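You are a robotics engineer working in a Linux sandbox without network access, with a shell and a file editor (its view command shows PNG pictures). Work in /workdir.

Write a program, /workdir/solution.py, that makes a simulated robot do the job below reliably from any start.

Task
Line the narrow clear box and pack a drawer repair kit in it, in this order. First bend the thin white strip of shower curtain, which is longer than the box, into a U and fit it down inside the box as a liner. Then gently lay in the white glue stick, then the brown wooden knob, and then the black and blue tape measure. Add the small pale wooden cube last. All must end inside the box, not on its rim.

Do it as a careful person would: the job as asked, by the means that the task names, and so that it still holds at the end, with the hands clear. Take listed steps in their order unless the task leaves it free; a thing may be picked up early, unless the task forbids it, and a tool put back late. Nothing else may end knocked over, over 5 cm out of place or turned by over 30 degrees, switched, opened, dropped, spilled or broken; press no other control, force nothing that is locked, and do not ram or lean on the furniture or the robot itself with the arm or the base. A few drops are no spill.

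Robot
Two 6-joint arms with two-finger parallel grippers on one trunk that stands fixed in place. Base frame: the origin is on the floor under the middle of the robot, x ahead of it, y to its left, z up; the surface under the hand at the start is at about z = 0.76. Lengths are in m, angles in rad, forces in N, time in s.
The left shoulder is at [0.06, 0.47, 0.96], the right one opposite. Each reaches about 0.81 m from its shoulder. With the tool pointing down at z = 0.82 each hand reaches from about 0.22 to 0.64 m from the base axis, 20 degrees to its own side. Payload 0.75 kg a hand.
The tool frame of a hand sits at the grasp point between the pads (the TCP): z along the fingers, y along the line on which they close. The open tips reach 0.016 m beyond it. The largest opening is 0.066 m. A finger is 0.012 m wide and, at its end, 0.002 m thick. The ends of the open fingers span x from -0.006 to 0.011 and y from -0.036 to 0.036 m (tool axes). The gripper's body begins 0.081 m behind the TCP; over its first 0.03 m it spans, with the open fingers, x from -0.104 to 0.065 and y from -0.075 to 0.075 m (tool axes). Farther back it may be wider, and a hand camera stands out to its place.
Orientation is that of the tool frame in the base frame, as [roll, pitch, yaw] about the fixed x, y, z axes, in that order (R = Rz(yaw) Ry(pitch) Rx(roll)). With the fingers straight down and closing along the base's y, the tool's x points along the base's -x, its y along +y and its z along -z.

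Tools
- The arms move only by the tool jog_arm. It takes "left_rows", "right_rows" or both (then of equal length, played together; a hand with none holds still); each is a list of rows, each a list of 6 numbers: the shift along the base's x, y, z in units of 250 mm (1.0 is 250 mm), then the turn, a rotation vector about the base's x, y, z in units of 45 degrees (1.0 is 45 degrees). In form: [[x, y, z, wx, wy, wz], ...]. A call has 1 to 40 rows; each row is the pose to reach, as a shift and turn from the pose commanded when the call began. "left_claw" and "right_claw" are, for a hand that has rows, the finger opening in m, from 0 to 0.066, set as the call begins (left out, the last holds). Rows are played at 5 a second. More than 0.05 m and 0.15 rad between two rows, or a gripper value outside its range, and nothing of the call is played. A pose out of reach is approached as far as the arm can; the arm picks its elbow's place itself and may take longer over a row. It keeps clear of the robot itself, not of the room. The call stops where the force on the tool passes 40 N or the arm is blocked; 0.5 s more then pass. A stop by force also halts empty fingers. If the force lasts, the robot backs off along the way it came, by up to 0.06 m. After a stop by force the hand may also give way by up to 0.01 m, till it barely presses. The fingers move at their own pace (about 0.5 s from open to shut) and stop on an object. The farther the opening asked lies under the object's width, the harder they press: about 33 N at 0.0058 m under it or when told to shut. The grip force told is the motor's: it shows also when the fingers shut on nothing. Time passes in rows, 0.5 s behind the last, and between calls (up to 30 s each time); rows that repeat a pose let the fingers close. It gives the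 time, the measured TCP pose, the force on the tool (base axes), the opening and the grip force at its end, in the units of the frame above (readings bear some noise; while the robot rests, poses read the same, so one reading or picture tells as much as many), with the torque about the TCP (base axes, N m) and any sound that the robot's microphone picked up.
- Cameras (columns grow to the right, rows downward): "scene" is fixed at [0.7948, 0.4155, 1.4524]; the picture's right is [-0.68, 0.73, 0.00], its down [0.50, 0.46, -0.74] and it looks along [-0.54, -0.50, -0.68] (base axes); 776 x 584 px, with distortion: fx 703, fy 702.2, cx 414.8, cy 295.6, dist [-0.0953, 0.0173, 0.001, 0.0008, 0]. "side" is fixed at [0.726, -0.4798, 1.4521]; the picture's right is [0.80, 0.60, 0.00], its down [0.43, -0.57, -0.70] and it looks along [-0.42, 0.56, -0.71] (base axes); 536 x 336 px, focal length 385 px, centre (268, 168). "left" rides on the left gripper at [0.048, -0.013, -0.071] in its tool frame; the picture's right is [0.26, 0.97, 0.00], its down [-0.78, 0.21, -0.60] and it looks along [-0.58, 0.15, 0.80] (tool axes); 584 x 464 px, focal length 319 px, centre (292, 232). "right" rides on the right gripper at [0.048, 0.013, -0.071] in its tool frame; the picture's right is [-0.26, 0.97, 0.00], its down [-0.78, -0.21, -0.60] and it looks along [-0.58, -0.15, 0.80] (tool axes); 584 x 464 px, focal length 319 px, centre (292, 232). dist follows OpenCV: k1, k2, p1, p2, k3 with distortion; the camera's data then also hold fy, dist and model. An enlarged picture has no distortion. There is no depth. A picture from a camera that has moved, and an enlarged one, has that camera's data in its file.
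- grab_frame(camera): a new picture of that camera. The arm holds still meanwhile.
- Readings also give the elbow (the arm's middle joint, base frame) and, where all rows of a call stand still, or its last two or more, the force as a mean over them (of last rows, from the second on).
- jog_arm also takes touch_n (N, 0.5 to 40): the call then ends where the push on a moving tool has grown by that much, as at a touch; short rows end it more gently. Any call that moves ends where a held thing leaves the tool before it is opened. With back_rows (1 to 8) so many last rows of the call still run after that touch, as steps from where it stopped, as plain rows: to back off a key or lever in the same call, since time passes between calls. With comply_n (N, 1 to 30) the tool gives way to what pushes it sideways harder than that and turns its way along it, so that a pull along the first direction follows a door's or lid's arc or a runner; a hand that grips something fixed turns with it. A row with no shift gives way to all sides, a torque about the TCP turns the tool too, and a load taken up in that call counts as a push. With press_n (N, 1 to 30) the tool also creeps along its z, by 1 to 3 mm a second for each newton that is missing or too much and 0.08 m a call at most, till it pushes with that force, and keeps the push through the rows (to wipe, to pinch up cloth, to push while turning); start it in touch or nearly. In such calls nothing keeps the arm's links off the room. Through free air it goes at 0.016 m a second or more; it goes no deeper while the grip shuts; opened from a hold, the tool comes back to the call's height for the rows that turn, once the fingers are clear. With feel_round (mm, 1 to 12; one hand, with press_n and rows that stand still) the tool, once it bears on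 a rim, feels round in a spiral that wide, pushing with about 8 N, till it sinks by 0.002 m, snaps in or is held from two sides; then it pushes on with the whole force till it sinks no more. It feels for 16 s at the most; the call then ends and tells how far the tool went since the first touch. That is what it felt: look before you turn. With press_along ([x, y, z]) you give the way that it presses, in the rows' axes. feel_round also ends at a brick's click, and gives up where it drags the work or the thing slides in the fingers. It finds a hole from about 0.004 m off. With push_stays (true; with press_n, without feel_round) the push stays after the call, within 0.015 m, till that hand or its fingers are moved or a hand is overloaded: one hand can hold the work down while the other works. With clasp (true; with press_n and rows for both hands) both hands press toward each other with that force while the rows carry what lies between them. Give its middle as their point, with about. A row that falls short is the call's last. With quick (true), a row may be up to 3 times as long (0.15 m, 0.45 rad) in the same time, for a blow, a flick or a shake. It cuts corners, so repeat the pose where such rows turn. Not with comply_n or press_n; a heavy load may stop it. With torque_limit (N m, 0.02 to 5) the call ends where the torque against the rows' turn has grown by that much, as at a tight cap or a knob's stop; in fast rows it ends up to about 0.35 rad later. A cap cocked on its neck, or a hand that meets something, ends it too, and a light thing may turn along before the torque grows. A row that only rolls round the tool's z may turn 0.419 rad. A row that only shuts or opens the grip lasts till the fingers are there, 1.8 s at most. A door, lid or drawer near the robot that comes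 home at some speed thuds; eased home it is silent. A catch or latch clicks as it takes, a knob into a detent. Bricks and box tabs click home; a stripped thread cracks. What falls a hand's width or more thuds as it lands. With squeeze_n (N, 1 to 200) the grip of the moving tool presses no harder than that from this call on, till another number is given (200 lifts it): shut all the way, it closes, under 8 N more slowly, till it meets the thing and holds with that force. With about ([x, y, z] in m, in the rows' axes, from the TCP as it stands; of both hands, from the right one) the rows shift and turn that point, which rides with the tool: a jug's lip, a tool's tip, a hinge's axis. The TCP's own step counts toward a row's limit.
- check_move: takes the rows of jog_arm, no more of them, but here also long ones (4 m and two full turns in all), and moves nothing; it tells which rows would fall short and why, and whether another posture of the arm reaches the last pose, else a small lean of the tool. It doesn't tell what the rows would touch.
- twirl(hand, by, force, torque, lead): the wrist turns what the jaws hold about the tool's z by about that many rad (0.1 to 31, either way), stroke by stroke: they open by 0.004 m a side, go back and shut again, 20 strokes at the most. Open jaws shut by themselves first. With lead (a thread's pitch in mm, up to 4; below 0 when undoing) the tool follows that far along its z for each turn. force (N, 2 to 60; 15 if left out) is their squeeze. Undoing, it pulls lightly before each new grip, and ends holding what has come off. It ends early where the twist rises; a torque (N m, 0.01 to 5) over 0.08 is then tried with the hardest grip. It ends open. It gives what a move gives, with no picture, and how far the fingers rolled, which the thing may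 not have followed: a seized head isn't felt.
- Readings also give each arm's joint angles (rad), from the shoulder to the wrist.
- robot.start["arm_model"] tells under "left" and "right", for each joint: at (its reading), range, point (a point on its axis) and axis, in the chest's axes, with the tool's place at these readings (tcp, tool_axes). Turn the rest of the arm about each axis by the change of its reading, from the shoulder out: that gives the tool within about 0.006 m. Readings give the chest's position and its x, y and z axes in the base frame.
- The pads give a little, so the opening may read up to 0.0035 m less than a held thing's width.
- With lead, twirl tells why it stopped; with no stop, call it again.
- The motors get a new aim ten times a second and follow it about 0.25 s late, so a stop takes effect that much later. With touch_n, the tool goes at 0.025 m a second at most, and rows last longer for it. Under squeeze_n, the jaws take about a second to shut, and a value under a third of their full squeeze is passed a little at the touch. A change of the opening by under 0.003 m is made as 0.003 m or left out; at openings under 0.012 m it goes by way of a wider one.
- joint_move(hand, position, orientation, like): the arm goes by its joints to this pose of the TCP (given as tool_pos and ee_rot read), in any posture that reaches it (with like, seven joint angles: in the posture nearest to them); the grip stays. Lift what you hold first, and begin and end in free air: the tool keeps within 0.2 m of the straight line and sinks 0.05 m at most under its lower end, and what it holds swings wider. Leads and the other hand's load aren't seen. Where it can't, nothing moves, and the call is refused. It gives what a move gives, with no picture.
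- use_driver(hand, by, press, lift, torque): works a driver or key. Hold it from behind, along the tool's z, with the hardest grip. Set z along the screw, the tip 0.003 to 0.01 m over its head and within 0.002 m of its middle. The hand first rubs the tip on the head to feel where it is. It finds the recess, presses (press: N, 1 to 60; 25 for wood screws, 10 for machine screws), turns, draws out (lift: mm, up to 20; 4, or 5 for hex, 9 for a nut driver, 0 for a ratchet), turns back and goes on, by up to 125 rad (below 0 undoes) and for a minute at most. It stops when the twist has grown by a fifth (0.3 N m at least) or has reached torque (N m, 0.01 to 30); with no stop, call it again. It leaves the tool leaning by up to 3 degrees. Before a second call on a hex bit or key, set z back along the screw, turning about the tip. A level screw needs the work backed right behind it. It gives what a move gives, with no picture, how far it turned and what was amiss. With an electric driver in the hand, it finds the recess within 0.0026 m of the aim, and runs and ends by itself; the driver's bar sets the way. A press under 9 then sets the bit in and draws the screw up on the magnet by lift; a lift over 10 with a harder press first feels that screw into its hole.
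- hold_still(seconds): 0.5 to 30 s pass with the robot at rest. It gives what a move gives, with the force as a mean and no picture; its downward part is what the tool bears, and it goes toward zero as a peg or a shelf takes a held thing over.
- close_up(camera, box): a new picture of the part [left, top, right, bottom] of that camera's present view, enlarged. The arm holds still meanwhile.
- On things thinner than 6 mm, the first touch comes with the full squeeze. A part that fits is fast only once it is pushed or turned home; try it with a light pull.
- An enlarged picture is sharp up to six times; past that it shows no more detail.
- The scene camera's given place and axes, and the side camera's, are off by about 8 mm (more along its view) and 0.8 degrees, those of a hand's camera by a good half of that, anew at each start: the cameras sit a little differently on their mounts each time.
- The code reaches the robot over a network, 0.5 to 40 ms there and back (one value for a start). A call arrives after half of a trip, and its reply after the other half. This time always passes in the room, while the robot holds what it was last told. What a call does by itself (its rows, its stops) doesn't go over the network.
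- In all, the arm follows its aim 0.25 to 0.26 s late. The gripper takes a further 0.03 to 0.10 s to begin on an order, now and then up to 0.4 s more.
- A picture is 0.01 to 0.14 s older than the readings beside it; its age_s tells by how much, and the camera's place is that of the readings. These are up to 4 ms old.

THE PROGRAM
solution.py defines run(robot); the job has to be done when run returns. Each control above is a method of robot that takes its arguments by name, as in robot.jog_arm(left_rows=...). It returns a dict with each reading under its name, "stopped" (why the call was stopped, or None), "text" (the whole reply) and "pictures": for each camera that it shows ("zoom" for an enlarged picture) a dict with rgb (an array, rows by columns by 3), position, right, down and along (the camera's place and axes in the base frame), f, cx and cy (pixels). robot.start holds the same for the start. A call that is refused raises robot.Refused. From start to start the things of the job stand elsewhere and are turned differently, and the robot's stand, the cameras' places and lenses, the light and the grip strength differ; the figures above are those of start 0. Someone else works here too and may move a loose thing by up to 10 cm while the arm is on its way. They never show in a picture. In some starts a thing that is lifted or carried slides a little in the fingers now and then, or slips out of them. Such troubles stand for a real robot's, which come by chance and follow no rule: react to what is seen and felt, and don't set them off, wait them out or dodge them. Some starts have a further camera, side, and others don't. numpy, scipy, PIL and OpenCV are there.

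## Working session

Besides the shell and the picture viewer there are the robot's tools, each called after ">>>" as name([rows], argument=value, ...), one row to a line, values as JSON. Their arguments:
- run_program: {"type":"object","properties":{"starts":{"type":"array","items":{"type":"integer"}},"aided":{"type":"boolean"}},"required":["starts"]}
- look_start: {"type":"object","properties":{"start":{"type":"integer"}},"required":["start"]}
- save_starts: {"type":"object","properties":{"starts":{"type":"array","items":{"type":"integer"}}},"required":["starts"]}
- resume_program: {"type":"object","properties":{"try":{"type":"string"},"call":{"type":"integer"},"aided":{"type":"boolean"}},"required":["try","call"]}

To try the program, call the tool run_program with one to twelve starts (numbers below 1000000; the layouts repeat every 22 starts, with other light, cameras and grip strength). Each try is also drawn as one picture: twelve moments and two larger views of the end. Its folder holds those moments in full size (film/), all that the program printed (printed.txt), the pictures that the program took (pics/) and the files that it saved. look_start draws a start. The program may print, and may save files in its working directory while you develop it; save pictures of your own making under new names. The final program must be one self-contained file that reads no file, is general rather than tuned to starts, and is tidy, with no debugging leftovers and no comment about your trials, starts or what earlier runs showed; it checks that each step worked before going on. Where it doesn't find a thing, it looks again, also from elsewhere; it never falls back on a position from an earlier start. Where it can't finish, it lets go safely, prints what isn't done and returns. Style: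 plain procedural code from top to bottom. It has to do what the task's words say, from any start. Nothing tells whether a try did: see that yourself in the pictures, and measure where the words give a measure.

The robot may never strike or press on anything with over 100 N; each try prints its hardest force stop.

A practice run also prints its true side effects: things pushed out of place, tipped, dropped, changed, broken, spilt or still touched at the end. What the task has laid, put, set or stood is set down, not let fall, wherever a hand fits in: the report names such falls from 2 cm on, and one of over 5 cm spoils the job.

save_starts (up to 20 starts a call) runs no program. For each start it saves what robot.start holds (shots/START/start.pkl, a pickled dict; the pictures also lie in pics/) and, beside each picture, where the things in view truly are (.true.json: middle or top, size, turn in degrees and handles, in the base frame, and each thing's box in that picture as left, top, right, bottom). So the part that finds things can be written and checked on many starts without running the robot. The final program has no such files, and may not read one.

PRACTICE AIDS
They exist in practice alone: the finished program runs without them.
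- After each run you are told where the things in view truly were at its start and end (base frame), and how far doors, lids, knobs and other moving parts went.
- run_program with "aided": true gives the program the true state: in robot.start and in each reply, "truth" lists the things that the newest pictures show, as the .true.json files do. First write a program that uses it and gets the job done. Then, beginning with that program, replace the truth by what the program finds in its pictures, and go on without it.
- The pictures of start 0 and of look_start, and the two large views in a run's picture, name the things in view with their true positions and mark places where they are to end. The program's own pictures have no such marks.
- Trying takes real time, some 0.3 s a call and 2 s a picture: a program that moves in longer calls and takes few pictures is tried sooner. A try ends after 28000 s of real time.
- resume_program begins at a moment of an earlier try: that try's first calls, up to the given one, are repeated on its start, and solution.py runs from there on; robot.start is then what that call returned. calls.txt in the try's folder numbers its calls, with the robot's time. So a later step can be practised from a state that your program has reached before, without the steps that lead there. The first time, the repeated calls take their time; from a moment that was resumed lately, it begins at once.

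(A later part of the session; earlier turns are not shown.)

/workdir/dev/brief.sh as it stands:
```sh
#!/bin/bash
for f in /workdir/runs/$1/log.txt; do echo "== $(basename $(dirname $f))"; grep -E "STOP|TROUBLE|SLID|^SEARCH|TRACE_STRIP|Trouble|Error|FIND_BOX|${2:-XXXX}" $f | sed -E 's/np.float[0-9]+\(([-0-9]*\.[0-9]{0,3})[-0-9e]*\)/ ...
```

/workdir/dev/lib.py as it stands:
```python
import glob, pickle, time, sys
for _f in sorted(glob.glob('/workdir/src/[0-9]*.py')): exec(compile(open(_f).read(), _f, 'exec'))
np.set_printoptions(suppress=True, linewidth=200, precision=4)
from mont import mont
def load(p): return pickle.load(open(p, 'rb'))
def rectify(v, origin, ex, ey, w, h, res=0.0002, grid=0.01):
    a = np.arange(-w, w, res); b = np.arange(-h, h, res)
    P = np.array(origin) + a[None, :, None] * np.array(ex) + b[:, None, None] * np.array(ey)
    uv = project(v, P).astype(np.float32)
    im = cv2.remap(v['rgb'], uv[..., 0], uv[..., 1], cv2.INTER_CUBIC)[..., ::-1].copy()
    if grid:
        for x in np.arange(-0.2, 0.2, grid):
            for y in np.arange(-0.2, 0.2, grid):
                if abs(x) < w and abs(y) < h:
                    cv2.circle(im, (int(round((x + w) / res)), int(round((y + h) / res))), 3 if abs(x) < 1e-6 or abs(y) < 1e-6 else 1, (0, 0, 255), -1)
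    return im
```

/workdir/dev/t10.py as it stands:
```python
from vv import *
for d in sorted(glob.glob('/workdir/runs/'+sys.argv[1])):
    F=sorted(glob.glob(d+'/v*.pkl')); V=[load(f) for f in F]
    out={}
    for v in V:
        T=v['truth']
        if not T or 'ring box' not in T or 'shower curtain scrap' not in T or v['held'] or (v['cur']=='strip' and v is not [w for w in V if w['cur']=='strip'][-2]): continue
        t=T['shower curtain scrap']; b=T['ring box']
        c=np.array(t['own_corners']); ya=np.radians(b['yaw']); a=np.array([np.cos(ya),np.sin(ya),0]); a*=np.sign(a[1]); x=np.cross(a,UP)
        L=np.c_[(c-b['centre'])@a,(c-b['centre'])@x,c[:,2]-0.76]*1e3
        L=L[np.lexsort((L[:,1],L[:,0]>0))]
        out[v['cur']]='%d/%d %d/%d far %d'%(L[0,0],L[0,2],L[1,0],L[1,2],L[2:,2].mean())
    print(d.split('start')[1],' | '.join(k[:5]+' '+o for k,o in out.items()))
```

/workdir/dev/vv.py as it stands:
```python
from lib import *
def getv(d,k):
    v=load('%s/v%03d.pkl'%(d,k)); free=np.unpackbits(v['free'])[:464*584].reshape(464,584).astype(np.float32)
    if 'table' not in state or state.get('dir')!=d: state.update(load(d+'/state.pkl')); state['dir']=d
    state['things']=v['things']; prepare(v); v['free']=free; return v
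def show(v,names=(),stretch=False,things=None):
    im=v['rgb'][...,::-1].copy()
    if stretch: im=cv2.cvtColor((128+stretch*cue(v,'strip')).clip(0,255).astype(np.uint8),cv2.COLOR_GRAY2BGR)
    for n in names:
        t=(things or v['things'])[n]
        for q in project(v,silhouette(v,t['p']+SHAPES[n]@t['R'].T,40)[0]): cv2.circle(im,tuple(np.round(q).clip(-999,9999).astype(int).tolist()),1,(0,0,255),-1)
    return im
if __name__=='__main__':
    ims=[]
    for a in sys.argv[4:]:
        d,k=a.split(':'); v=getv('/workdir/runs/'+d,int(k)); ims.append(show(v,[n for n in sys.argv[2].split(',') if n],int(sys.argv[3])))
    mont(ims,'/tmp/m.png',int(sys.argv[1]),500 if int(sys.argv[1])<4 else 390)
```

>>> run_program(starts=[65,214,275,92,93,94,95,96,98,100,104,108], aided=true)

```text
start 65: the program ran to its end; ended at 345 s after 292 calls; force stops 0; side effects: none; picture: runs/042_start65/film.png
truly, at the start (base frame, m): shower curtain scrap middle [0.37, -0.2, 0.761], its own corners [[0.264, -0.178, 0.76], [0.268, -0.238, 0.76], [0.476, -0.222, 0.76], [0.472, -0.162, 0.76]], 100% lying open; ring box top [0.424, -0.019, 0.764], turned 97.0 degrees; glue stick middle [0.28, 0.0, 0.774], turned 0.0 degrees; old wooden knob middle [0.459, 0.112, 0.773], turned -105.0 degrees; tape measure middle [0.445, 0.201, 0.793], turned -79.0 degrees; wooden block middle [0.444, -0.358, 0.772], turned 120.0 degrees; ring box middle [0.424, -0.019, 0.79], turned 97.0 degrees; trial board middle [0.28, 0.0, 0.764], turned -90.0 degrees; clear gem middle [0.528, 0.063, 0.767], turned -137.0 degrees; clear gem middle [0.536, 0.088, 0.767], turned 155.0 degrees; black gem middle [0.532, 0.205, 0.767], turned 67.0 degrees; white dish middle [0.555, 0.075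, 0.773], turned -90.0 degrees; clear gem middle [0.549, 0.047, 0.767], turned -8.0 degrees; gem cluster middle [0.524, -0.178, 0.763], turned -15.0 degrees; clear gem middle [0.557, 0.071, 0.767], turned -133.0 degrees; clear gem middle [0.564, 0.093, 0.767], turned -67.0 degrees
truly, at the end (base frame, m): shower curtain scrap middle [0.423, -0.022, 0.777], its own corners [[0.414, -0.094, 0.815], [0.459, -0.079, 0.809], [0.444, 0.046, 0.805], [0.389, 0.042, 0.811]], 69% lying open; ring box top [0.424, -0.019, 0.764], turned 97.0 degrees; glue stick middle [0.445, -0.016, 0.77], turned 9.0 degrees; old wooden knob middle [0.429, -0.058, 0.778], turned -67.0 degrees; tape measure middle [0.419, -0.005, 0.798], turned -82.0 degrees; wooden block middle [0.428, -0.056, 0.803], turned 172.0 degrees; ring box middle [0.424, -0.019, 0.79], turned 97.0 degrees; orange gem middle [0.53, 0.242, 0.767], turned 91.0 degrees; black gem middle [0.532, 0.205, 0.767], turned 67.0 degrees; black gem middle [0.552, 0.231, 0.767], turned -136.0 degrees; blue dish middle [0.555, 0.225, 0.773], turned -90.0 degrees; gem cluster middle [0.537, -0.337, 0.763], turned 40.0 degrees; blue gem middle [0.563, 0.252, 0.767], turned -90.0 degrees; orange gem middle [0.559, 0.209, 0.767], turned -83.0 degrees; gem cluster middle [0.524, -0.178, 0.763], turned -15.0 degrees; black gem middle [0.579, 0.223, 0.767], turned 165.0 degrees

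start 214: the program ran to its end; ended at 337 s after 284 calls; force stops 0; side effects: none; picture: runs/042_start214/film.png
truly, at the start (base frame, m): shower curtain scrap middle [0.42, -0.15, 0.761], its own corners [[0.314, -0.128, 0.76], [0.318, -0.188, 0.76], [0.526, -0.172, 0.76], [0.522, -0.112, 0.76]], 100% lying open; ring box top [0.464, 0.084, 0.764], turned 83.0 degrees; glue stick middle [0.33, 0.05, 0.774], turned 0.0 degrees; old wooden knob middle [0.356, 0.228, 0.773], turned 144.0 degrees; tape measure middle [0.467, 0.341, 0.793], turned 160.0 degrees; wooden block middle [0.325, -0.266, 0.772], turned 86.0 degrees; ring box middle [0.464, 0.084, 0.79], turned 83.0 degrees; trial board middle [0.33, 0.05, 0.764], turned -90.0 degrees; black gem middle [0.582, 0.255, 0.767], turned 67.0 degrees; clear gem middle [0.586, 0.138, 0.767], turned 154.0 degrees; clear gem middle [0.578, 0.113, 0.767], turned -137.0 degrees; orange gem middle [0.58, 0.292, 0.767], turned 91.0 degrees; white dish middle [0.605, 0.125, 0.773], turned -90.0 degrees; blue dish middle [0.605, 0.275, 0.773], turned -90.0 degrees; black gem middle [0.602, 0.281, 0.767], turned -136.0 degrees; orange gem middle [0.609, 0.259, 0.767], turned -83.0 degrees
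truly, at the end (base frame, m): shower curtain scrap middle [0.46, 0.077, 0.776], its own corners [[0.432, 0.016, 0.814], [0.478, 0.01, 0.809], [0.496, 0.142, 0.801], [0.441, 0.146, 0.805]], 70% lying open; ring box top [0.463, 0.081, 0.764], turned 84.0 degrees; glue stick middle [0.438, 0.084, 0.77], turned 177.0 degrees; old wooden knob middle [0.46, 0.039, 0.778], turned 149.0 degrees; tape measure middle [0.464, 0.101, 0.798], turned 86.0 degrees; wooden block middle [0.46, 0.037, 0.803], turned 161.0 degrees; ring box middle [0.463, 0.081, 0.79], turned 84.0 degrees; gem cluster middle [0.587, -0.287, 0.763], turned 40.0 degrees; orange gem middle [0.58, 0.292, 0.767], turned 91.0 degrees; gem cluster middle [0.574, -0.128, 0.763], turned -15.0 degrees; black gem middle [0.582, 0.255, 0.767], turned 67.0 degrees; green dish middle [0.605, 0.425, 0.773], turned -90.0 degrees; black gem middle [0.602, 0.281, 0.767], turned -136.0 degrees; blue dish middle [0.605, 0.275, 0.773], turned -90.0 degrees; blue gem middle [0.613, 0.302, 0.767], turned -90.0 degrees; gem cluster middle [0.612, -0.346, 0.763], turned -82.0 degrees
truly, parts that move: glue gun switch slides from 0 (shut) to 10 (open) mm: 0 at the start, 0 to 0 on the way, 0 at the end

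start 275: the program ran to its end; ended at 358 s after 311 calls; force stops 0; side effects: none; picture: runs/042_start275/film.png
truly, at the start (base frame, m): shower curtain scrap middle [0.37, -0.2, 0.761], its own corners [[0.264, -0.178, 0.76], [0.268, -0.238, 0.76], [0.476, -0.222, 0.76], [0.472, -0.162, 0.76]], 100% lying open; ring box top [0.416, 0.009, 0.764], turned -92.0 degrees; glue stick middle [0.28, 0.0, 0.774], turned 0.0 degrees; old wooden knob middle [0.302, 0.233, 0.773], turned -107.0 degrees; tape measure middle [0.434, 0.258, 0.793], turned 138.0 degrees; wooden block middle [0.299, -0.357, 0.772], turned -76.0 degrees; ring box middle [0.416, 0.009, 0.79], turned -92.0 degrees; trial board middle [0.28, 0.0, 0.764], turned -90.0 degrees; gem cluster middle [0.524, -0.178, 0.763], turned -15.0 degrees; gem cluster middle [0.552, -0.116, 0.763], turned -70.0 degrees; clear gem middle [0.528, 0.063, 0.767], turned -137.0 degrees; clear gem middle [0.549, 0.047, 0.767], turned -8.0 degrees; black gem middle [0.532, 0.205, 0.767], turned 67.0 degrees; orange gem middle [0.53, 0.242, 0.767], turned 91.0 degrees; clear gem middle [0.536, 0.088, 0.767], turned 155.0 degrees; white dish middle [0.555, 0.075, 0.773], turned -90.0 degrees
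truly, at the end (base frame, m): shower curtain scrap middle [0.415, 0.006, 0.775], its own corners [[0.391, -0.053, 0.811], [0.437, -0.059, 0.807], [0.446, 0.071, 0.805], [0.391, 0.073, 0.806]], 69% lying open; ring box top [0.416, 0.009, 0.764], turned -92.0 degrees; glue stick middle [0.435, 0.009, 0.77], turned 0.0 degrees; old wooden knob middle [0.411, -0.03, 0.778], turned -61.0 degrees; tape measure middle [0.413, 0.031, 0.798], turned 87.0 degrees; wooden block middle [0.411, -0.029, 0.803], turned -3.0 degrees; ring box middle [0.416, 0.009, 0.79], turned -92.0 degrees; orange gem middle [0.53, 0.242, 0.767], turned 91.0 degrees; gem cluster middle [0.524, -0.178, 0.763], turned -15.0 degrees; black gem middle [0.532, 0.205, 0.767], turned 67.0 degrees; gem cluster middle [0.537, -0.337, 0.763], turned 40.0 degrees; black gem middle [0.552, 0.231, 0.767], turned -136.0 degrees; blue dish middle [0.555, 0.225, 0.773], turned -90.0 degrees; blue gem middle [0.563, 0.252, 0.767], turned -90.0 degrees; orange gem middle [0.559, 0.209, 0.767], turned -83.0 degrees; green dish middle [0.555, 0.375, 0.773], turned -90.0 degrees

start 92: the program ran to its end; ended at 341 s after 291 calls; force stops 0; side effects: none; picture: runs/042_start92/film.png
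truly, at the start (base frame, m): shower curtain scrap middle [0.42, -0.25, 0.761], its own corners [[0.313, -0.228, 0.76], [0.318, -0.288, 0.76], [0.526, -0.272, 0.76], [0.522, -0.212, 0.76]], 100% lying open; ring box top [0.45, -0.05, 0.764], turned -90.0 degrees; glue stick middle [0.33, -0.05, 0.774], turned 0.0 degrees; old wooden knob middle [0.356, 0.239, 0.773], turned 145.0 degrees; tape measure middle [0.447, 0.085, 0.793], turned 90.0 degrees; wooden block middle [0.446, -0.483, 0.772], turned -96.0 degrees; ring box middle [0.45, -0.05, 0.79], turned -90.0 degrees; trial board middle [0.33, -0.05, 0.764], turned -90.0 degrees; gem cluster middle [0.574, -0.228, 0.763], turned -15.0 degrees; gem cluster middle [0.602, -0.166, 0.763], turned -70.0 degrees; clear gem middle [0.578, 0.013, 0.767], turned -137.0 degrees; clear gem middle [0.586, 0.038, 0.767], turned 154.0 degrees; gem cluster middle [0.587, -0.387, 0.763], turned 40.0 degrees; black gem middle [0.582, 0.155, 0.767], turned 67.0 degrees; clear gem middle [0.599, -0.003, 0.767], turned -8.0 degrees; white dish middle [0.605, 0.025, 0.773], turned -90.0 degrees
truly, at the end (base frame, m): shower curtain scrap middle [0.449, -0.054, 0.775], its own corners [[0.422, -0.114, 0.813], [0.468, -0.123, 0.812], [0.475, 0.006, 0.799], [0.427, 0.018, 0.8]], 70% lying open; ring box top [0.449, -0.05, 0.764], turned -90.0 degrees; glue stick middle [0.469, -0.052, 0.77], turned 0.0 degrees; old wooden knob middle [0.446, -0.087, 0.778], turned 164.0 degrees; tape measure middle [0.447, -0.025, 0.798], turned 90.0 degrees; wooden block middle [0.447, -0.084, 0.803], turned 3.0 degrees; ring box middle [0.449, -0.05, 0.79], turned -90.0 degrees; orange gem middle [0.58, 0.192, 0.767], turned 91.0 degrees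; gem cluster middle [0.587, -0.387, 0.763], turned 40.0 degrees; gem cluster middle [0.574, -0.228, 0.763], turned -15.0 degrees; black gem middle [0.582, 0.155, 0.767], turned 67.0 degrees; black gem middle [0.602, 0.181, 0.767], turned -136.0 degrees; blue dish middle [0.605, 0.175, 0.773], turned -90.0 degrees; blue gem middle [0.613, 0.202, 0.767], turned -90.0 degrees; green dish middle [0.605, 0.325, 0.773], turned -90.0 degrees; orange gem middle [0.609, 0.159, 0.767], turned -83.0 degrees

start 93: the program ran to its end; ended at 340 s after 282 calls; force stops 0; side effects: none; picture: runs/042_start93/film.png
truly, at the start (base frame, m): shower curtain scrap middle [0.37, -0.2, 0.761], its own corners [[0.264, -0.178, 0.76], [0.268, -0.238, 0.76], [0.476, -0.222, 0.76], [0.472, -0.162, 0.76]], 100% lying open; ring box top [0.412, -0.018, 0.764], turned 98.0 degrees; glue stick middle [0.28, 0.0, 0.774], turned 0.0 degrees; old wooden knob middle [0.256, 0.269, 0.773], turned -5.0 degrees; tape measure middle [0.416, 0.145, 0.793], turned 153.0 degrees; wooden block middle [0.296, -0.331, 0.772], turned -88.0 degrees; ring box middle [0.412, -0.018, 0.79], turned 98.0 degrees; trial board middle [0.28, 0.0, 0.764], turned -90.0 degrees; clear gem middle [0.528, 0.063, 0.767], turned -137.0 degrees; clear gem middle [0.536, 0.088, 0.767], turned 155.0 degrees; black gem middle [0.532, 0.205, 0.767], turned 67.0 degrees; orange gem middle [0.53, 0.242, 0.767], turned 91.0 degrees; white dish middle [0.555, 0.075, 0.773], turned -90.0 degrees; clear gem middle [0.557, 0.071, 0.767], turned -133.0 degrees; clear gem middle [0.549, 0.047, 0.767], turned -8.0 degrees; clear gem middle [0.564, 0.093, 0.767], turned -67.0 degrees
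truly, at the end (base frame, m): shower curtain scrap middle [0.412, -0.017, 0.776], its own corners [[0.395, -0.086, 0.809], [0.443, -0.082, 0.806], [0.436, 0.045, 0.811], [0.38, 0.048, 0.812]], 69% lying open; ring box top [0.412, -0.018, 0.764], turned 98.0 degrees; glue stick middle [0.431, -0.015, 0.77], turned 9.0 degrees; old wooden knob middle [0.411, -0.058, 0.778], turned 36.0 degrees; tape measure middle [0.407, 0.001, 0.798], turned 99.0 degrees; wooden block middle [0.409, -0.06, 0.803], turned 11.0 degrees; ring box middle [0.412, -0.018, 0.79], turned 98.0 degrees; orange gem middle [0.53, 0.242, 0.767], turned 91.0 degrees; black gem middle [0.532, 0.205, 0.767], turned 67.0 degrees; gem cluster middle [0.537, -0.337, 0.763], turned 40.0 degrees; black gem middle [0.552, 0.231, 0.767], turned -136.0 degrees; blue dish middle [0.555, 0.225, 0.773], turned -90.0 degrees; blue gem middle [0.563, 0.252, 0.767], turned -90.0 degrees; orange gem middle [0.559, 0.209, 0.767], turned -83.0 degrees; gem cluster middle [0.524, -0.178, 0.763], turned -15.0 degrees; black gem middle [0.579, 0.223, 0.767], turned 165.0 degrees

start 94: the program ran to its end; ended at 332 s after 292 calls; force stops 0; side effects: none; picture: runs/042_start94/film.png
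truly, at the start (base frame, m): shower curtain scrap middle [0.37, -0.2, 0.761], its own corners [[0.264, -0.178, 0.76], [0.268, -0.238, 0.76], [0.476, -0.222, 0.76], [0.472, -0.162, 0.76]], 100% lying open; ring box top [0.4, 0.0, 0.764], turned -90.0 degrees; glue stick middle [0.28, 0.0, 0.774], turned 0.0 degrees; old wooden knob middle [0.268, 0.176, 0.773], turned -113.0 degrees; tape measure middle [0.416, 0.237, 0.793], turned 65.0 degrees; wooden block middle [0.339, -0.269, 0.772], turned 163.0 degrees; ring box middle [0.4, 0.0, 0.79], turned -90.0 degrees; gem cluster middle [0.524, -0.178, 0.763], turned -15.0 degrees; gem cluster middle [0.552, -0.116, 0.763], turned -70.0 degrees; trial board middle [0.28, 0.0, 0.764], turned -90.0 degrees; gem cluster middle [0.537, -0.337, 0.763], turned 40.0 degrees; black gem middle [0.532, 0.205, 0.767], turned 67.0 degrees; clear gem middle [0.528, 0.063, 0.767], turned -137.0 degrees; clear gem middle [0.536, 0.088, 0.767], turned 154.0 degrees; clear gem middle [0.549, 0.047, 0.767], turned -8.0 degrees; orange gem middle [0.53, 0.242, 0.767], turned 91.0 degrees
truly, at the end (base frame, m): shower curtain scrap middle [0.4, 0.0, 0.776], its own corners [[0.374, -0.065, 0.808], [0.42, -0.071, 0.809], [0.429, 0.062, 0.812], [0.373, 0.066, 0.813]], 69% lying open; ring box top [0.399, 0.0, 0.764], turned -90.0 degrees; glue stick middle [0.38, 0.001, 0.77], turned -180.0 degrees; old wooden knob middle [0.406, -0.038, 0.778], turned -77.0 degrees; tape measure middle [0.404, 0.019, 0.798], turned 90.0 degrees; wooden block middle [0.406, -0.036, 0.803], turned 152.0 degrees; ring box middle [0.399, 0.0, 0.79], turned -90.0 degrees; orange gem middle [0.53, 0.242, 0.767], turned 91.0 degrees; black gem middle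 [0.532, 0.205, 0.767], turned 67.0 degrees; gem cluster middle [0.537, -0.337, 0.763], turned 40.0 degrees; black gem middle [0.552, 0.231, 0.767], turned -136.0 degrees; gem cluster middle [0.524, -0.178, 0.763], turned -15.0 degrees; blue dish middle [0.555, 0.225, 0.773], turned -90.0 degrees; blue gem middle [0.563, 0.252, 0.767], turned -90.0 degrees; orange gem middle [0.559, 0.209, 0.767], turned -83.0 degrees; green dish middle [0.555, 0.375, 0.773], turned -90.0 degrees

start 95: the program ran to its end; ended at 323 s after 269 calls; force stops 0; side effects: none; picture: runs/042_start95/film.png
truly, at the start (base frame, m): shower curtain scrap middle [0.37, -0.2, 0.761], its own corners [[0.264, -0.178, 0.76], [0.268, -0.238, 0.76], [0.476, -0.222, 0.76], [0.472, -0.162, 0.76]], 100% lying open; ring box top [0.4, 0.0, 0.764], turned -90.0 degrees; glue stick middle [0.28, 0.0, 0.774], turned 0.0 degrees; old wooden knob middle [0.365, 0.235, 0.773], turned 61.0 degrees; tape measure middle [0.361, 0.147, 0.793], turned -176.0 degrees; wooden block middle [0.38, -0.338, 0.772], turned -83.0 degrees; ring box middle [0.4, 0.0, 0.79], turned -90.0 degrees; trial board middle [0.28, 0.0, 0.764], turned -90.0 degrees; gem cluster middle [0.524, -0.178, 0.763], turned -15.0 degrees; gem cluster middle [0.552, -0.116, 0.763], turned -70.0 degrees; gem cluster middle [0.537, -0.337, 0.763], turned 40.0 degrees; clear gem middle [0.528, 0.063, 0.767], turned -137.0 degrees; clear gem middle [0.536, 0.088, 0.767], turned 154.0 degrees; gem cluster middle [0.562, -0.396, 0.763], turned -82.0 degrees; clear gem middle [0.549, 0.047, 0.767], turned -8.0 degrees; white dish middle [0.555, 0.075, 0.773], turned -90.0 degrees
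truly, at the end (base frame, m): shower curtain scrap middle [0.398, -0.007, 0.776], its own corners [[0.378, -0.071, 0.818], [0.423, -0.069, 0.813], [0.428, 0.061, 0.798], [0.373, 0.064, 0.805]], 70% lying open; ring box top [0.4, 0.0, 0.764], turned -90.0 degrees; glue stick middle [0.42, 0.003, 0.77], turned 0.0 degrees; old wooden knob middle [0.396, -0.04, 0.778], turned 105.0 degrees; tape measure middle [0.398, 0.018, 0.798], turned 90.0 degrees; wooden block middle [0.395, -0.04, 0.803], turned -1.0 degrees; ring box middle [0.4, 0.0, 0.79], turned -90.0 degrees; orange gem middle [0.53, 0.242, 0.767], turned 91.0 degrees; gem cluster middle [0.537, -0.337, 0.763], turned 40.0 degrees; black gem middle [0.532, 0.205, 0.767], turned 67.0 degrees; gem cluster middle [0.524, -0.178, 0.763], turned -15.0 degrees; black gem middle [0.552, 0.231, 0.767], turned -136.0 degrees; blue dish middle [0.555, 0.225, 0.773], turned -90.0 degrees; blue gem middle [0.563, 0.252, 0.767], turned -90.0 degrees; orange gem middle [0.559, 0.209, 0.767], turned -83.0 degrees; green dish middle [0.555, 0.375, 0.773], turned -90.0 degrees

start 96: the program ran to its end; ended at 372 s after 310 calls; force stops 0; side effects: none; picture: runs/042_start96/film.png
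truly, at the start (base frame, m): shower curtain scrap middle [0.37, -0.2, 0.761], its own corners [[0.264, -0.178, 0.76], [0.268, -0.238, 0.76], [0.476, -0.222, 0.76], [0.472, -0.162, 0.76]], 100% lying open; ring box top [0.408, -0.045, 0.764], turned 100.0 degrees; glue stick middle [0.28, 0.0, 0.774], turned 0.0 degrees; old wooden knob middle [0.315, 0.176, 0.773], turned 58.0 degrees; tape measure middle [0.443, 0.179, 0.793], turned -78.0 degrees; wooden block middle [0.354, -0.292, 0.772], turned 98.0 degrees; ring box middle [0.408, -0.045, 0.79], turned 100.0 degrees; trial board middle [0.28, 0.0, 0.764], turned -90.0 degrees; clear gem middle [0.528, 0.063, 0.767], turned -137.0 degrees; clear gem middle [0.536, 0.088, 0.767], turned 154.0 degrees; clear gem middle [0.549, 0.047, 0.767], turned -8.0 degrees; white dish middle [0.555, 0.075, 0.773], turned -90.0 degrees; clear gem middle [0.557, 0.071, 0.767], turned -133.0 degrees; black gem middle [0.532, 0.205, 0.767], turned 67.0 degrees; clear gem middle [0.564, 0.093, 0.767], turned -67.0 degrees; orange gem middle [0.53, 0.242, 0.767], turned 91.0 degrees
truly, at the end (base frame, m): shower curtain scrap middle [0.41, -0.052, 0.777], its own corners [[0.402, -0.12, 0.819], [0.446, -0.106, 0.82], [0.421, 0.023, 0.798], [0.369, 0.01, 0.799]], 70% lying open; ring box top [0.408, -0.045, 0.764], turned 100.0 degrees; glue stick middle [0.391, -0.047, 0.77], turned -170.0 degrees; old wooden knob middle [0.42, -0.078, 0.777], turned 89.0 degrees; tape measure middle [0.408, -0.023, 0.798], turned -80.0 degrees; wooden block middle [0.417, -0.078, 0.803], turned -171.0 degrees; ring box middle [0.408, -0.045, 0.79], turned 100.0 degrees; gem cluster middle [0.537, -0.337, 0.763], turned 40.0 degrees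; orange gem middle [0.53, 0.242, 0.767], turned 91.0 degrees; black gem middle [0.532, 0.205, 0.767], turned 67.0 degrees; black gem middle [0.552, 0.231, 0.767], turned -136.0 degrees; blue dish middle [0.555, 0.225, 0.773], turned -90.0 degrees; orange gem middle [0.559, 0.209, 0.767], turned -83.0 degrees; blue gem middle [0.563, 0.252, 0.767], turned -90.0 degrees; gem cluster middle [0.524, -0.178, 0.763], turned -15.0 degrees; gem cluster middle [0.562, -0.396, 0.763], turned -82.0 degrees

start 98: the program ran to its end; ended at 343 s after 248 calls; force stops 0; side effects: none; picture: runs/042_start98/film.png
truly, at the start (base frame, m): shower curtain scrap middle [0.37, -0.2, 0.761], its own corners [[0.264, -0.178, 0.76], [0.268, -0.238, 0.76], [0.476, -0.222, 0.76], [0.472, -0.162, 0.76]], 100% lying open; ring box top [0.415, -0.02, 0.764], turned -76.0 degrees; glue stick middle [0.28, 0.0, 0.774], turned 0.0 degrees; old wooden knob middle [0.333, 0.202, 0.773], turned -175.0 degrees; tape measure middle [0.332, 0.273, 0.793], turned 48.0 degrees; wooden block middle [0.274, -0.264, 0.772], turned 139.0 degrees; ring box middle [0.415, -0.02, 0.79], turned -76.0 degrees; trial board middle [0.28, 0.0, 0.764], turned -90.0 degrees; clear gem middle [0.528, 0.063, 0.767], turned -137.0 degrees; clear gem middle [0.536, 0.088, 0.767], turned 154.0 degrees; gem cluster middle [0.524, -0.178, 0.763], turned -15.0 degrees; black gem middle [0.532, 0.205, 0.767], turned 67.0 degrees; white dish middle [0.555, 0.075, 0.773], turned -90.0 degrees; orange gem middle [0.53, 0.242, 0.767], turned 91.0 degrees; clear gem middle [0.549, 0.047, 0.767], turned -8.0 degrees; clear gem middle [0.557, 0.071, 0.767], turned -133.0 degrees
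truly, at the end (base frame, m): shower curtain scrap middle [0.415, -0.024, 0.781], its own corners [[0.409, -0.094, 0.821], [0.454, -0.082, 0.815], [0.43, 0.048, 0.816], [0.374, 0.039, 0.817]], 71% lying open; ring box top [0.415, -0.02, 0.764], turned -76.0 degrees; glue stick middle [0.262, 0.024, 0.775], turned -169.0 degrees; old wooden knob middle [0.333, 0.202, 0.773], turned -175.0 degrees; tape measure middle [0.332, 0.273, 0.793], turned 48.0 degrees; wooden block middle [0.274, -0.264, 0.772], turned 139.0 degrees; ring box middle [0.415, -0.02, 0.79], turned -76.0 degrees; trial board middle [0.28, 0.0, 0.764], turned -90.0 degrees; clear gem middle [0.528, 0.063, 0.767], turned -137.0 degrees; clear gem middle [0.536, 0.088, 0.767], turned 154.0 degrees; black gem middle [0.532, 0.205, 0.767], turned 67.0 degrees; orange gem middle [0.53, 0.242, 0.767], turned 91.0 degrees; clear gem middle [0.549, 0.047, 0.767], turned -8.0 degrees; white dish middle [0.555, 0.075, 0.773], turned -90.0 degrees; clear gem middle [0.557, 0.071, 0.767], turned -133.0 degrees; clear gem middle [0.564, 0.093, 0.767], turned -67.0 degrees

start 100: the program ran to its end; ended at 328 s after 276 calls; force stops 0; side effects: none; picture: runs/042_start100/film.png
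truly, at the start (base frame, m): shower curtain scrap middle [0.42, -0.15, 0.761], its own corners [[0.314, -0.128, 0.76], [0.318, -0.188, 0.76], [0.526, -0.172, 0.76], [0.522, -0.112, 0.76]], 100% lying open; ring box top [0.463, 0.02, 0.764], turned 100.0 degrees; glue stick middle [0.33, 0.05, 0.774], turned 0.0 degrees; old wooden knob middle [0.331, 0.224, 0.773], turned -45.0 degrees; tape measure middle [0.412, 0.243, 0.793], turned 69.0 degrees; wooden block middle [0.45, -0.229, 0.772], turned 47.0 degrees; ring box middle [0.463, 0.02, 0.79], turned 100.0 degrees; trial board middle [0.33, 0.05, 0.764], turned -90.0 degrees; clear gem middle [0.578, 0.113, 0.767], turned -137.0 degrees; clear gem middle [0.586, 0.138, 0.767], turned 154.0 degrees; clear gem middle [0.599, 0.097, 0.767], turned -8.0 degrees; white dish middle [0.605, 0.125, 0.773], turned -90.0 degrees; gem cluster middle [0.574, -0.128, 0.763], turned -15.0 degrees; clear gem middle [0.607, 0.121, 0.767], turned -133.0 degrees; black gem middle [0.582, 0.255, 0.767], turned 67.0 degrees; clear gem middle [0.614, 0.143, 0.767], turned -67.0 degrees
truly, at the end (base frame, m): shower curtain scrap middle [0.461, 0.019, 0.776], its own corners [[0.458, -0.052, 0.814], [0.498, -0.026, 0.803], [0.48, 0.087, 0.807], [0.425, 0.078, 0.811]], 68% lying open; ring box top [0.463, 0.02, 0.764], turned 100.0 degrees; glue stick middle [0.484, 0.03, 0.77], turned 12.0 degrees; old wooden knob middle [0.47, -0.014, 0.778], turned 2.0 degrees; tape measure middle [0.456, 0.038, 0.798], turned 100.0 degrees; wooden block middle [0.472, -0.014, 0.803], turned 70.0 degrees; ring box middle [0.463, 0.02, 0.79], turned 100.0 degrees; gem cluster middle [0.587, -0.287, 0.763], turned 40.0 degrees; orange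 gem middle [0.58, 0.292, 0.767], turned 91.0 degrees; black gem middle [0.582, 0.255, 0.767], turned 67.0 degrees; gem cluster middle [0.574, -0.128, 0.763], turned -15.0 degrees; black gem middle [0.602, 0.281, 0.767], turned -136.0 degrees; blue dish middle [0.605, 0.275, 0.773], turned -90.0 degrees; orange gem middle [0.609, 0.259, 0.767], turned -83.0 degrees; blue gem middle [0.613, 0.302, 0.767], turned -90.0 degrees; gem cluster middle [0.612, -0.346, 0.763], turned -82.0 degrees
truly, parts that move: glue gun switch slides from 0 (shut) to 10 (open) mm: 0 at the start, 0 to 0 on the way, 0 at the end

start 104: the program ran to its end; ended at 342 s after 288 calls; force stops 0; side effects: none; picture: runs/042_start104/film.png
truly, at the start (base frame, m): shower curtain scrap middle [0.42, -0.15, 0.761], its own corners [[0.314, -0.128, 0.76], [0.318, -0.188, 0.76], [0.526, -0.172, 0.76], [0.522, -0.112, 0.76]], 100% lying open; ring box top [0.464, 0.084, 0.764], turned 84.0 degrees; glue stick middle [0.33, 0.05, 0.774], turned 0.0 degrees; old wooden knob middle [0.356, 0.228, 0.773], turned 144.0 degrees; tape measure middle [0.467, 0.341, 0.793], turned 160.0 degrees; wooden block middle [0.325, -0.266, 0.772], turned 86.0 degrees; ring box middle [0.464, 0.084, 0.79], turned 84.0 degrees; trial board middle [0.33, 0.05, 0.764], turned -90.0 degrees; gem cluster middle [0.574, -0.128, 0.763], turned -15.0 degrees; orange gem middle [0.58, 0.292, 0.767], turned 91.0 degrees; gem cluster middle [0.602, -0.066, 0.763], turned -70.0 degrees; black gem middle [0.582, 0.255, 0.767], turned 67.0 degrees; black gem middle [0.602, 0.281, 0.767], turned -136.0 degrees; blue dish middle [0.605, 0.275, 0.773], turned -90.0 degrees; orange gem middle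 [0.609, 0.259, 0.767], turned -83.0 degrees; blue gem middle [0.613, 0.302, 0.767], turned -90.0 degrees
truly, at the end (base frame, m): shower curtain scrap middle [0.462, 0.077, 0.776], its own corners [[0.432, 0.018, 0.818], [0.481, 0.013, 0.819], [0.494, 0.146, 0.798], [0.44, 0.146, 0.8]], 70% lying open; ring box top [0.463, 0.083, 0.764], turned 84.0 degrees; glue stick middle [0.442, 0.083, 0.77], turned -5.0 degrees; old wooden knob middle [0.469, 0.047, 0.778], turned 146.0 degrees; tape measure middle [0.469, 0.107, 0.798], turned 81.0 degrees; wooden block middle [0.464, 0.044, 0.803], turned 142.0 degrees; ring box middle [0.463, 0.083, 0.79], turned 84.0 degrees; gem cluster middle [0.587, -0.287, 0.763], turned 40.0 degrees; orange gem middle [0.58, 0.292, 0.767], turned 91.0 degrees; gem cluster middle [0.574, -0.128, 0.763], turned -15.0 degrees; black gem middle [0.582, 0.255, 0.767], turned 67.0 degrees; black gem middle [0.602, 0.281, 0.767], turned -136.0 degrees; green dish middle [0.605, 0.425, 0.773], turned -90.0 degrees; blue dish middle [0.605, 0.275, 0.773], turned -90.0 degrees; blue gem middle [0.613, 0.302, 0.767], turned -90.0 degrees; orange gem middle [0.609, 0.259, 0.767], turned -83.0 degrees

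start 108: the program ran to its end; ended at 350 s after 302 calls; force stops 0; side effects: none; picture: runs/042_start108/film.png
truly, at the start (base frame, m): shower curtain scrap middle [0.42, -0.15, 0.761], its own corners [[0.314, -0.128, 0.76], [0.318, -0.188, 0.76], [0.526, -0.172, 0.76], [0.522, -0.112, 0.76]], 100% lying open; ring box top [0.45, 0.05, 0.764], turned -90.0 degrees; glue stick middle [0.33, 0.05, 0.774], turned 0.0 degrees; old wooden knob middle [0.487, 0.22, 0.773], turned 54.0 degrees; tape measure middle [0.43, 0.337, 0.793], turned -75.0 degrees; wooden block middle [0.352, -0.364, 0.772], turned -122.0 degrees; ring box middle [0.45, 0.05, 0.79], turned -90.0 degrees; trial board middle [0.33, 0.05, 0.764], turned -90.0 degrees; black gem middle [0.582, 0.255, 0.767], turned 67.0 degrees; clear gem middle [0.586, 0.138, 0.767], turned 154.0 degrees; clear gem middle [0.578, 0.113, 0.767], turned -137.0 degrees; orange gem middle [0.58, 0.292, 0.767], turned 91.0 degrees; blue dish middle [0.605, 0.275, 0.773], turned -90.0 degrees; black gem middle [0.602, 0.281, 0.767], turned -136.0 degrees; orange gem middle [0.609, 0.259, 0.767], turned -83.0 degrees; white dish middle [0.605, 0.125, 0.773], turned -90.0 degrees
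truly, at the end (base frame, m): shower curtain scrap middle [0.448, 0.046, 0.771], its own corners [[0.424, -0.001, 0.77], [0.445, -0.007, 0.798], [0.475, 0.115, 0.803], [0.421, 0.111, 0.805]], 69% lying open; ring box top [0.45, 0.05, 0.764], turned -90.0 degrees; glue stick middle [0.469, 0.05, 0.77], turned 0.0 degrees; old wooden knob middle [0.444, 0.01, 0.778], turned 87.0 degrees; tape measure middle [0.447, 0.069, 0.798], turned -91.0 degrees; wooden block middle [0.445, 0.007, 0.804], turned -90.0 degrees; ring box middle [0.45, 0.05, 0.79], turned -90.0 degrees; orange gem middle [0.58, 0.292, 0.767], turned 91.0 degrees; gem cluster middle [0.587, -0.287, 0.763], turned 40.0 degrees; black gem middle [0.582, 0.255, 0.767], turned 67.0 degrees; black gem middle [0.602, 0.281, 0.767], turned -136.0 degrees; gem cluster middle [0.574, -0.128, 0.763], turned -15.0 degrees; blue dish middle [0.605, 0.275, 0.773], turned -90.0 degrees; blue gem middle [0.613, 0.302, 0.767], turned -90.0 degrees; orange gem middle [0.609, 0.259, 0.767], turned -83.0 degrees; green dish middle [0.605, 0.425, 0.773], turned -90.0 degrees
truly, parts that move: glue gun switch slides from 0 (shut) to 10 (open) mm: 0 at the start, 0 to 0 on the way, 0 at the end
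```

```bash
cd /workdir && dev/brief.sh '042*' '^OK' | cut -c1-900;  OMP_NUM_THREADS=1 python3 dev/t10.py '042*' | sed -E 's/\| knob.*\| cube/| cube/'; L=runs/042_start98/log.txt; n=$(grep -n "^PACK stick" $L | cut -d: -f1); sed -n "$n,+45p" $L | grep -v "  move" | cut -c1-200
```

```text
== 042_start100
(0.009, 0.994);(0.004, 0.999);(0.004, 0.999);(0.004, 0.998);SLID tape [  0.   -0.  -13.4] [0. 0. 0.];OK The box is lined and packed.;
== 042_start104
(0.010, 0.999);(-0.001, 0.999);(0.003, 0.998);(4.163, 0.999);OK The box is lined and packed.;
== 042_start108
(0.013, 0.999);(0.003, 0.999);(0.009, 0.999);(0.004, 0.999);OK The box is lined and packed.;
== 042_start214
(0.010, 0.999);(-0.001, 0.999);(-0.001, 0.986);(-0.005, 0.999);OK The box is lined and packed.;
== 042_start275
(0.010, 0.997);(0.003, 0.999);(0.004, 0.998);(4.163, 0.994);OK The box is lined and packed.;
== 042_start65
(0.007, 0.999);(0.009, 0.999);(0.004, 0.337);(-0.002, 0.999);OK The box is lined and packed.;
== 042_start92
(0.019, 0.999);(0.004, 0.999);(0.003, 0.999);(-0.001, 0.996);OK The box is lined and packed.;
== 042_start93
(0.030, 0.893);(-0.002, 0.998);(0.001, 0.999);(-0.005, 0.998);OK The box is lined and packed.;
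== 042_start94
(0.030, 0.976);(-0.004, 0.999);(0.001, 0.999);(-0.001, 0.996);OK The box is lined and packed.;
== 042_start95
(0.006, 0.999);(0.006, 0.999);(0.004, 0.998);OK The box is lined and packed.;
== 042_start96
(0.012, 0.999);(0.003, 0.999);(0.004, 0.999);(0.004, 0.990);TROUBLE Packing the knob: the knob is not where it was;SEARCH knob #172;SEARCH -> knob;OK The box is lined and packed.;
== 042_start98
(0.010, 0.996);(0.001, 0.999);(0.003, 0.999);(-0.001, 0.990);TROUBLE Packing the stick: the stick is not where it was;SEARCH stick #124;SEARCH -> stick;TROUBLE Packing the stick: the stick is not where it was;SEARCH stick #143;SEARCH -> stick;TROUBLE Packing the stick: the stick is not where it was;SEARCH stick #160;SEARCH -> stick;TROUBLE Packing the stick: the stick is not where it was;SEARCH stick #178;SEARCH -> stick;TROUBLE Packing the stick: the stick is not where it was;SEARCH stick #196;SEARCH -> stick;TROUBLE Packing the stick: the stick is not where it was;SEARCH stick #217;SEARCH -> stick;TROUBLE Packing the stick: the stick is not where it was;SEARCH stick #234;SEARCH -> stick;OK Stopped, as the stick could not be packed. Not in the box: stick, knob, tape, cube.;
100 strip -67/62 -74/60 far 54 | stick -72/57 -52/50 far 48 | cube -70/53 -51/43 far 49
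104 strip -75/64 -64/61 far 49 | stick -66/58 -67/58 far 43 | cube -67/57 -67/58 far 39
108 strip -67/59 -72/36 far 50 | stick -47/55 -73/49 far 46 | cube -51/10 -57/38 far 44
214 strip -65/58 -71/40 far 54 | stick -65/53 -71/50 far 46 | cube -67/53 -69/49 far 43
275 strip -65/54 -73/52 far 57 | stick -68/52 -66/48 far 49 | cube -62/51 -67/47 far 45
65 strip -52/62 -73/57 far 56 | stick -73/55 -63/50 far 49 | cube -73/54 -63/49 far 48
92 strip -65/55 -72/39 far 55 | stick -66/54 -73/53 far 46 | cube -64/52 -73/52 far 39
93 strip -61/53 -74/54 far 60 | stick -62/51 -66/47 far 53 | cube -64/49 -67/46 far 51
94 strip -61/52 -74/56 far 60 | stick -59/48 -69/53 far 55 | cube -65/48 -71/49 far 52
95 strip -63/62 -72/40 far 49 | stick -75/63 -63/54 far 43 | cube -71/57 -69/52 far 41
96 strip -73/63 -72/39 far 46 | stick -63/62 -71/61 far 37 | cube -72/58 -66/59 far 38
98 strip -70/60 -69/54 far 56 | stick -70/60 -69/54 far 56
PACK stick #118
TAKE ('stick', 'right', 'lean 0.00', 'cost 9.1 room 0.0120 0.0022', (-1, -1)) #118
  look 8 r  box [0.415, -0.02, 0.79] y-76.0 t0 stick [0.262, 0.024, 0.775] y-169.0 t90
  fit stick [8] [ 0.2834 -0.0049  0.7692] y-90.6 moved [0. 0. 0.] clear 0.00 seen 0.00
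  fit stick [8] [ 0.2834 -0.0049  0.7692] y-90.6 moved [0. 0. 0.] clear 0.00 seen 0.00
TROUBLE Packing the stick: the stick is not where it was
SEARCH stick #124
  look 9 r  box [0.415, -0.02, 0.79] y-76.0 t0 stick [0.262, 0.024, 0.775] y-169.0 t90
  look 10 r  box [0.415, -0.02, 0.79] y-76.0 t0 stick [0.262, 0.024, 0.775] y-169.0 t90
  look 11 r  box [0.415, -0.02, 0.79] y-76.0 t0 stick [0.262, 0.024, 0.775] y-169.0 t90
find stick 3 (array([0.2654, 0.0192, 0.7692]), np.float64(100.2), np.float64(0.82), np.float64(3.0))
SEARCH -> stick
TAKE ('stick', 'right', 'lean 0.00', 'cost 9.1 room 0.0120 0.0022', (-1, -1)) #136
  look 12 r  box [0.415, -0.02, 0.79] y-76.0 t0 stick [0.262, 0.024, 0.775] y-169.0 t90
  fit stick [12] [0.2654 0.0192 0.7692] y-79.8 moved [0. 0. 0.] clear 0.00 seen 0.00
  fit stick [12] [0.2654 0.0192 0.7692] y-79.8 moved [0. 0. 0.] clear 0.00 seen 0.00
TROUBLE Packing the stick: the stick is not where it was
SEARCH stick #143
  look 13 l  box [0.415, -0.02, 0.79] y-76.0 t0 stick [0.262, 0.024, 0.775] y-169.0 t90
  look 14 l  box [0.415, -0.02, 0.79] y-76.0 t0 stick [0.262, 0.024, 0.775] y-169.0 t90
  look 15 l  box [0.415, -0.02, 0.79] y-76.0 t0 stick [0.262, 0.024, 0.775] y-169.0 t90
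find stick 3 (array([0.2669, 0.0212, 0.7692]), np.float64(99.5), np.float64(0.76), np.float64(3.0))
SEARCH -> stick
TAKE ('stick', 'right', 'lean 0.00', 'cost 9.1 room 0.0120 0.0022', (-1, -1)) #155
  look 16 r  box [0.415, -0.02, 0.79] y-76.0 t0 stick [0.262, 0.024, 0.775] y-169.0 t90
  fit stick [16] [0.2669 0.0212 0.7692] y-80.5 moved [0. 0. 0.] clear 0.00 seen 0.00
```

```bash
cd /workdir && OMP_NUM_THREADS=1 python3 dev/vv.py 3 stick 0 042_start98:8 042_start98:12 042_start96:8; grep -h -A3 "^TAKE ('stick" runs/04*/log.txt >/dev/null; for f in runs/04*/log.txt; do awk '/^TAKE .*stick/{t=1} t&&/fit stick/{print $(NF-2),$NF; exit}' $f; done | tr '\n' ';'
```

```text
0.78 0.84;0.09 0.89;0.85 0.85;0.90 1.00;0.86 0.90;0.87 0.98;0.89 0.86;0.91 0.91;0.88 0.86;0.84 0.78;0.88 1.00;0.86 0.94;0.83 0.85;0.91 0.93;0.84 0.88;0.81 0.91;0.87 1.00;0.82 0.84;0.83 0.88;0.90 0.85;0.85 0.90;0.84 0.89;0.86 1.00;0.77 0.82;0.92 0.88;0.79 0.86;0.88 1.00;0.70 0.76;0.86 1.00;0.90 0.93;0.75 0.84;0.91 0.90;0.83 0.86;0.00 0.00;
```

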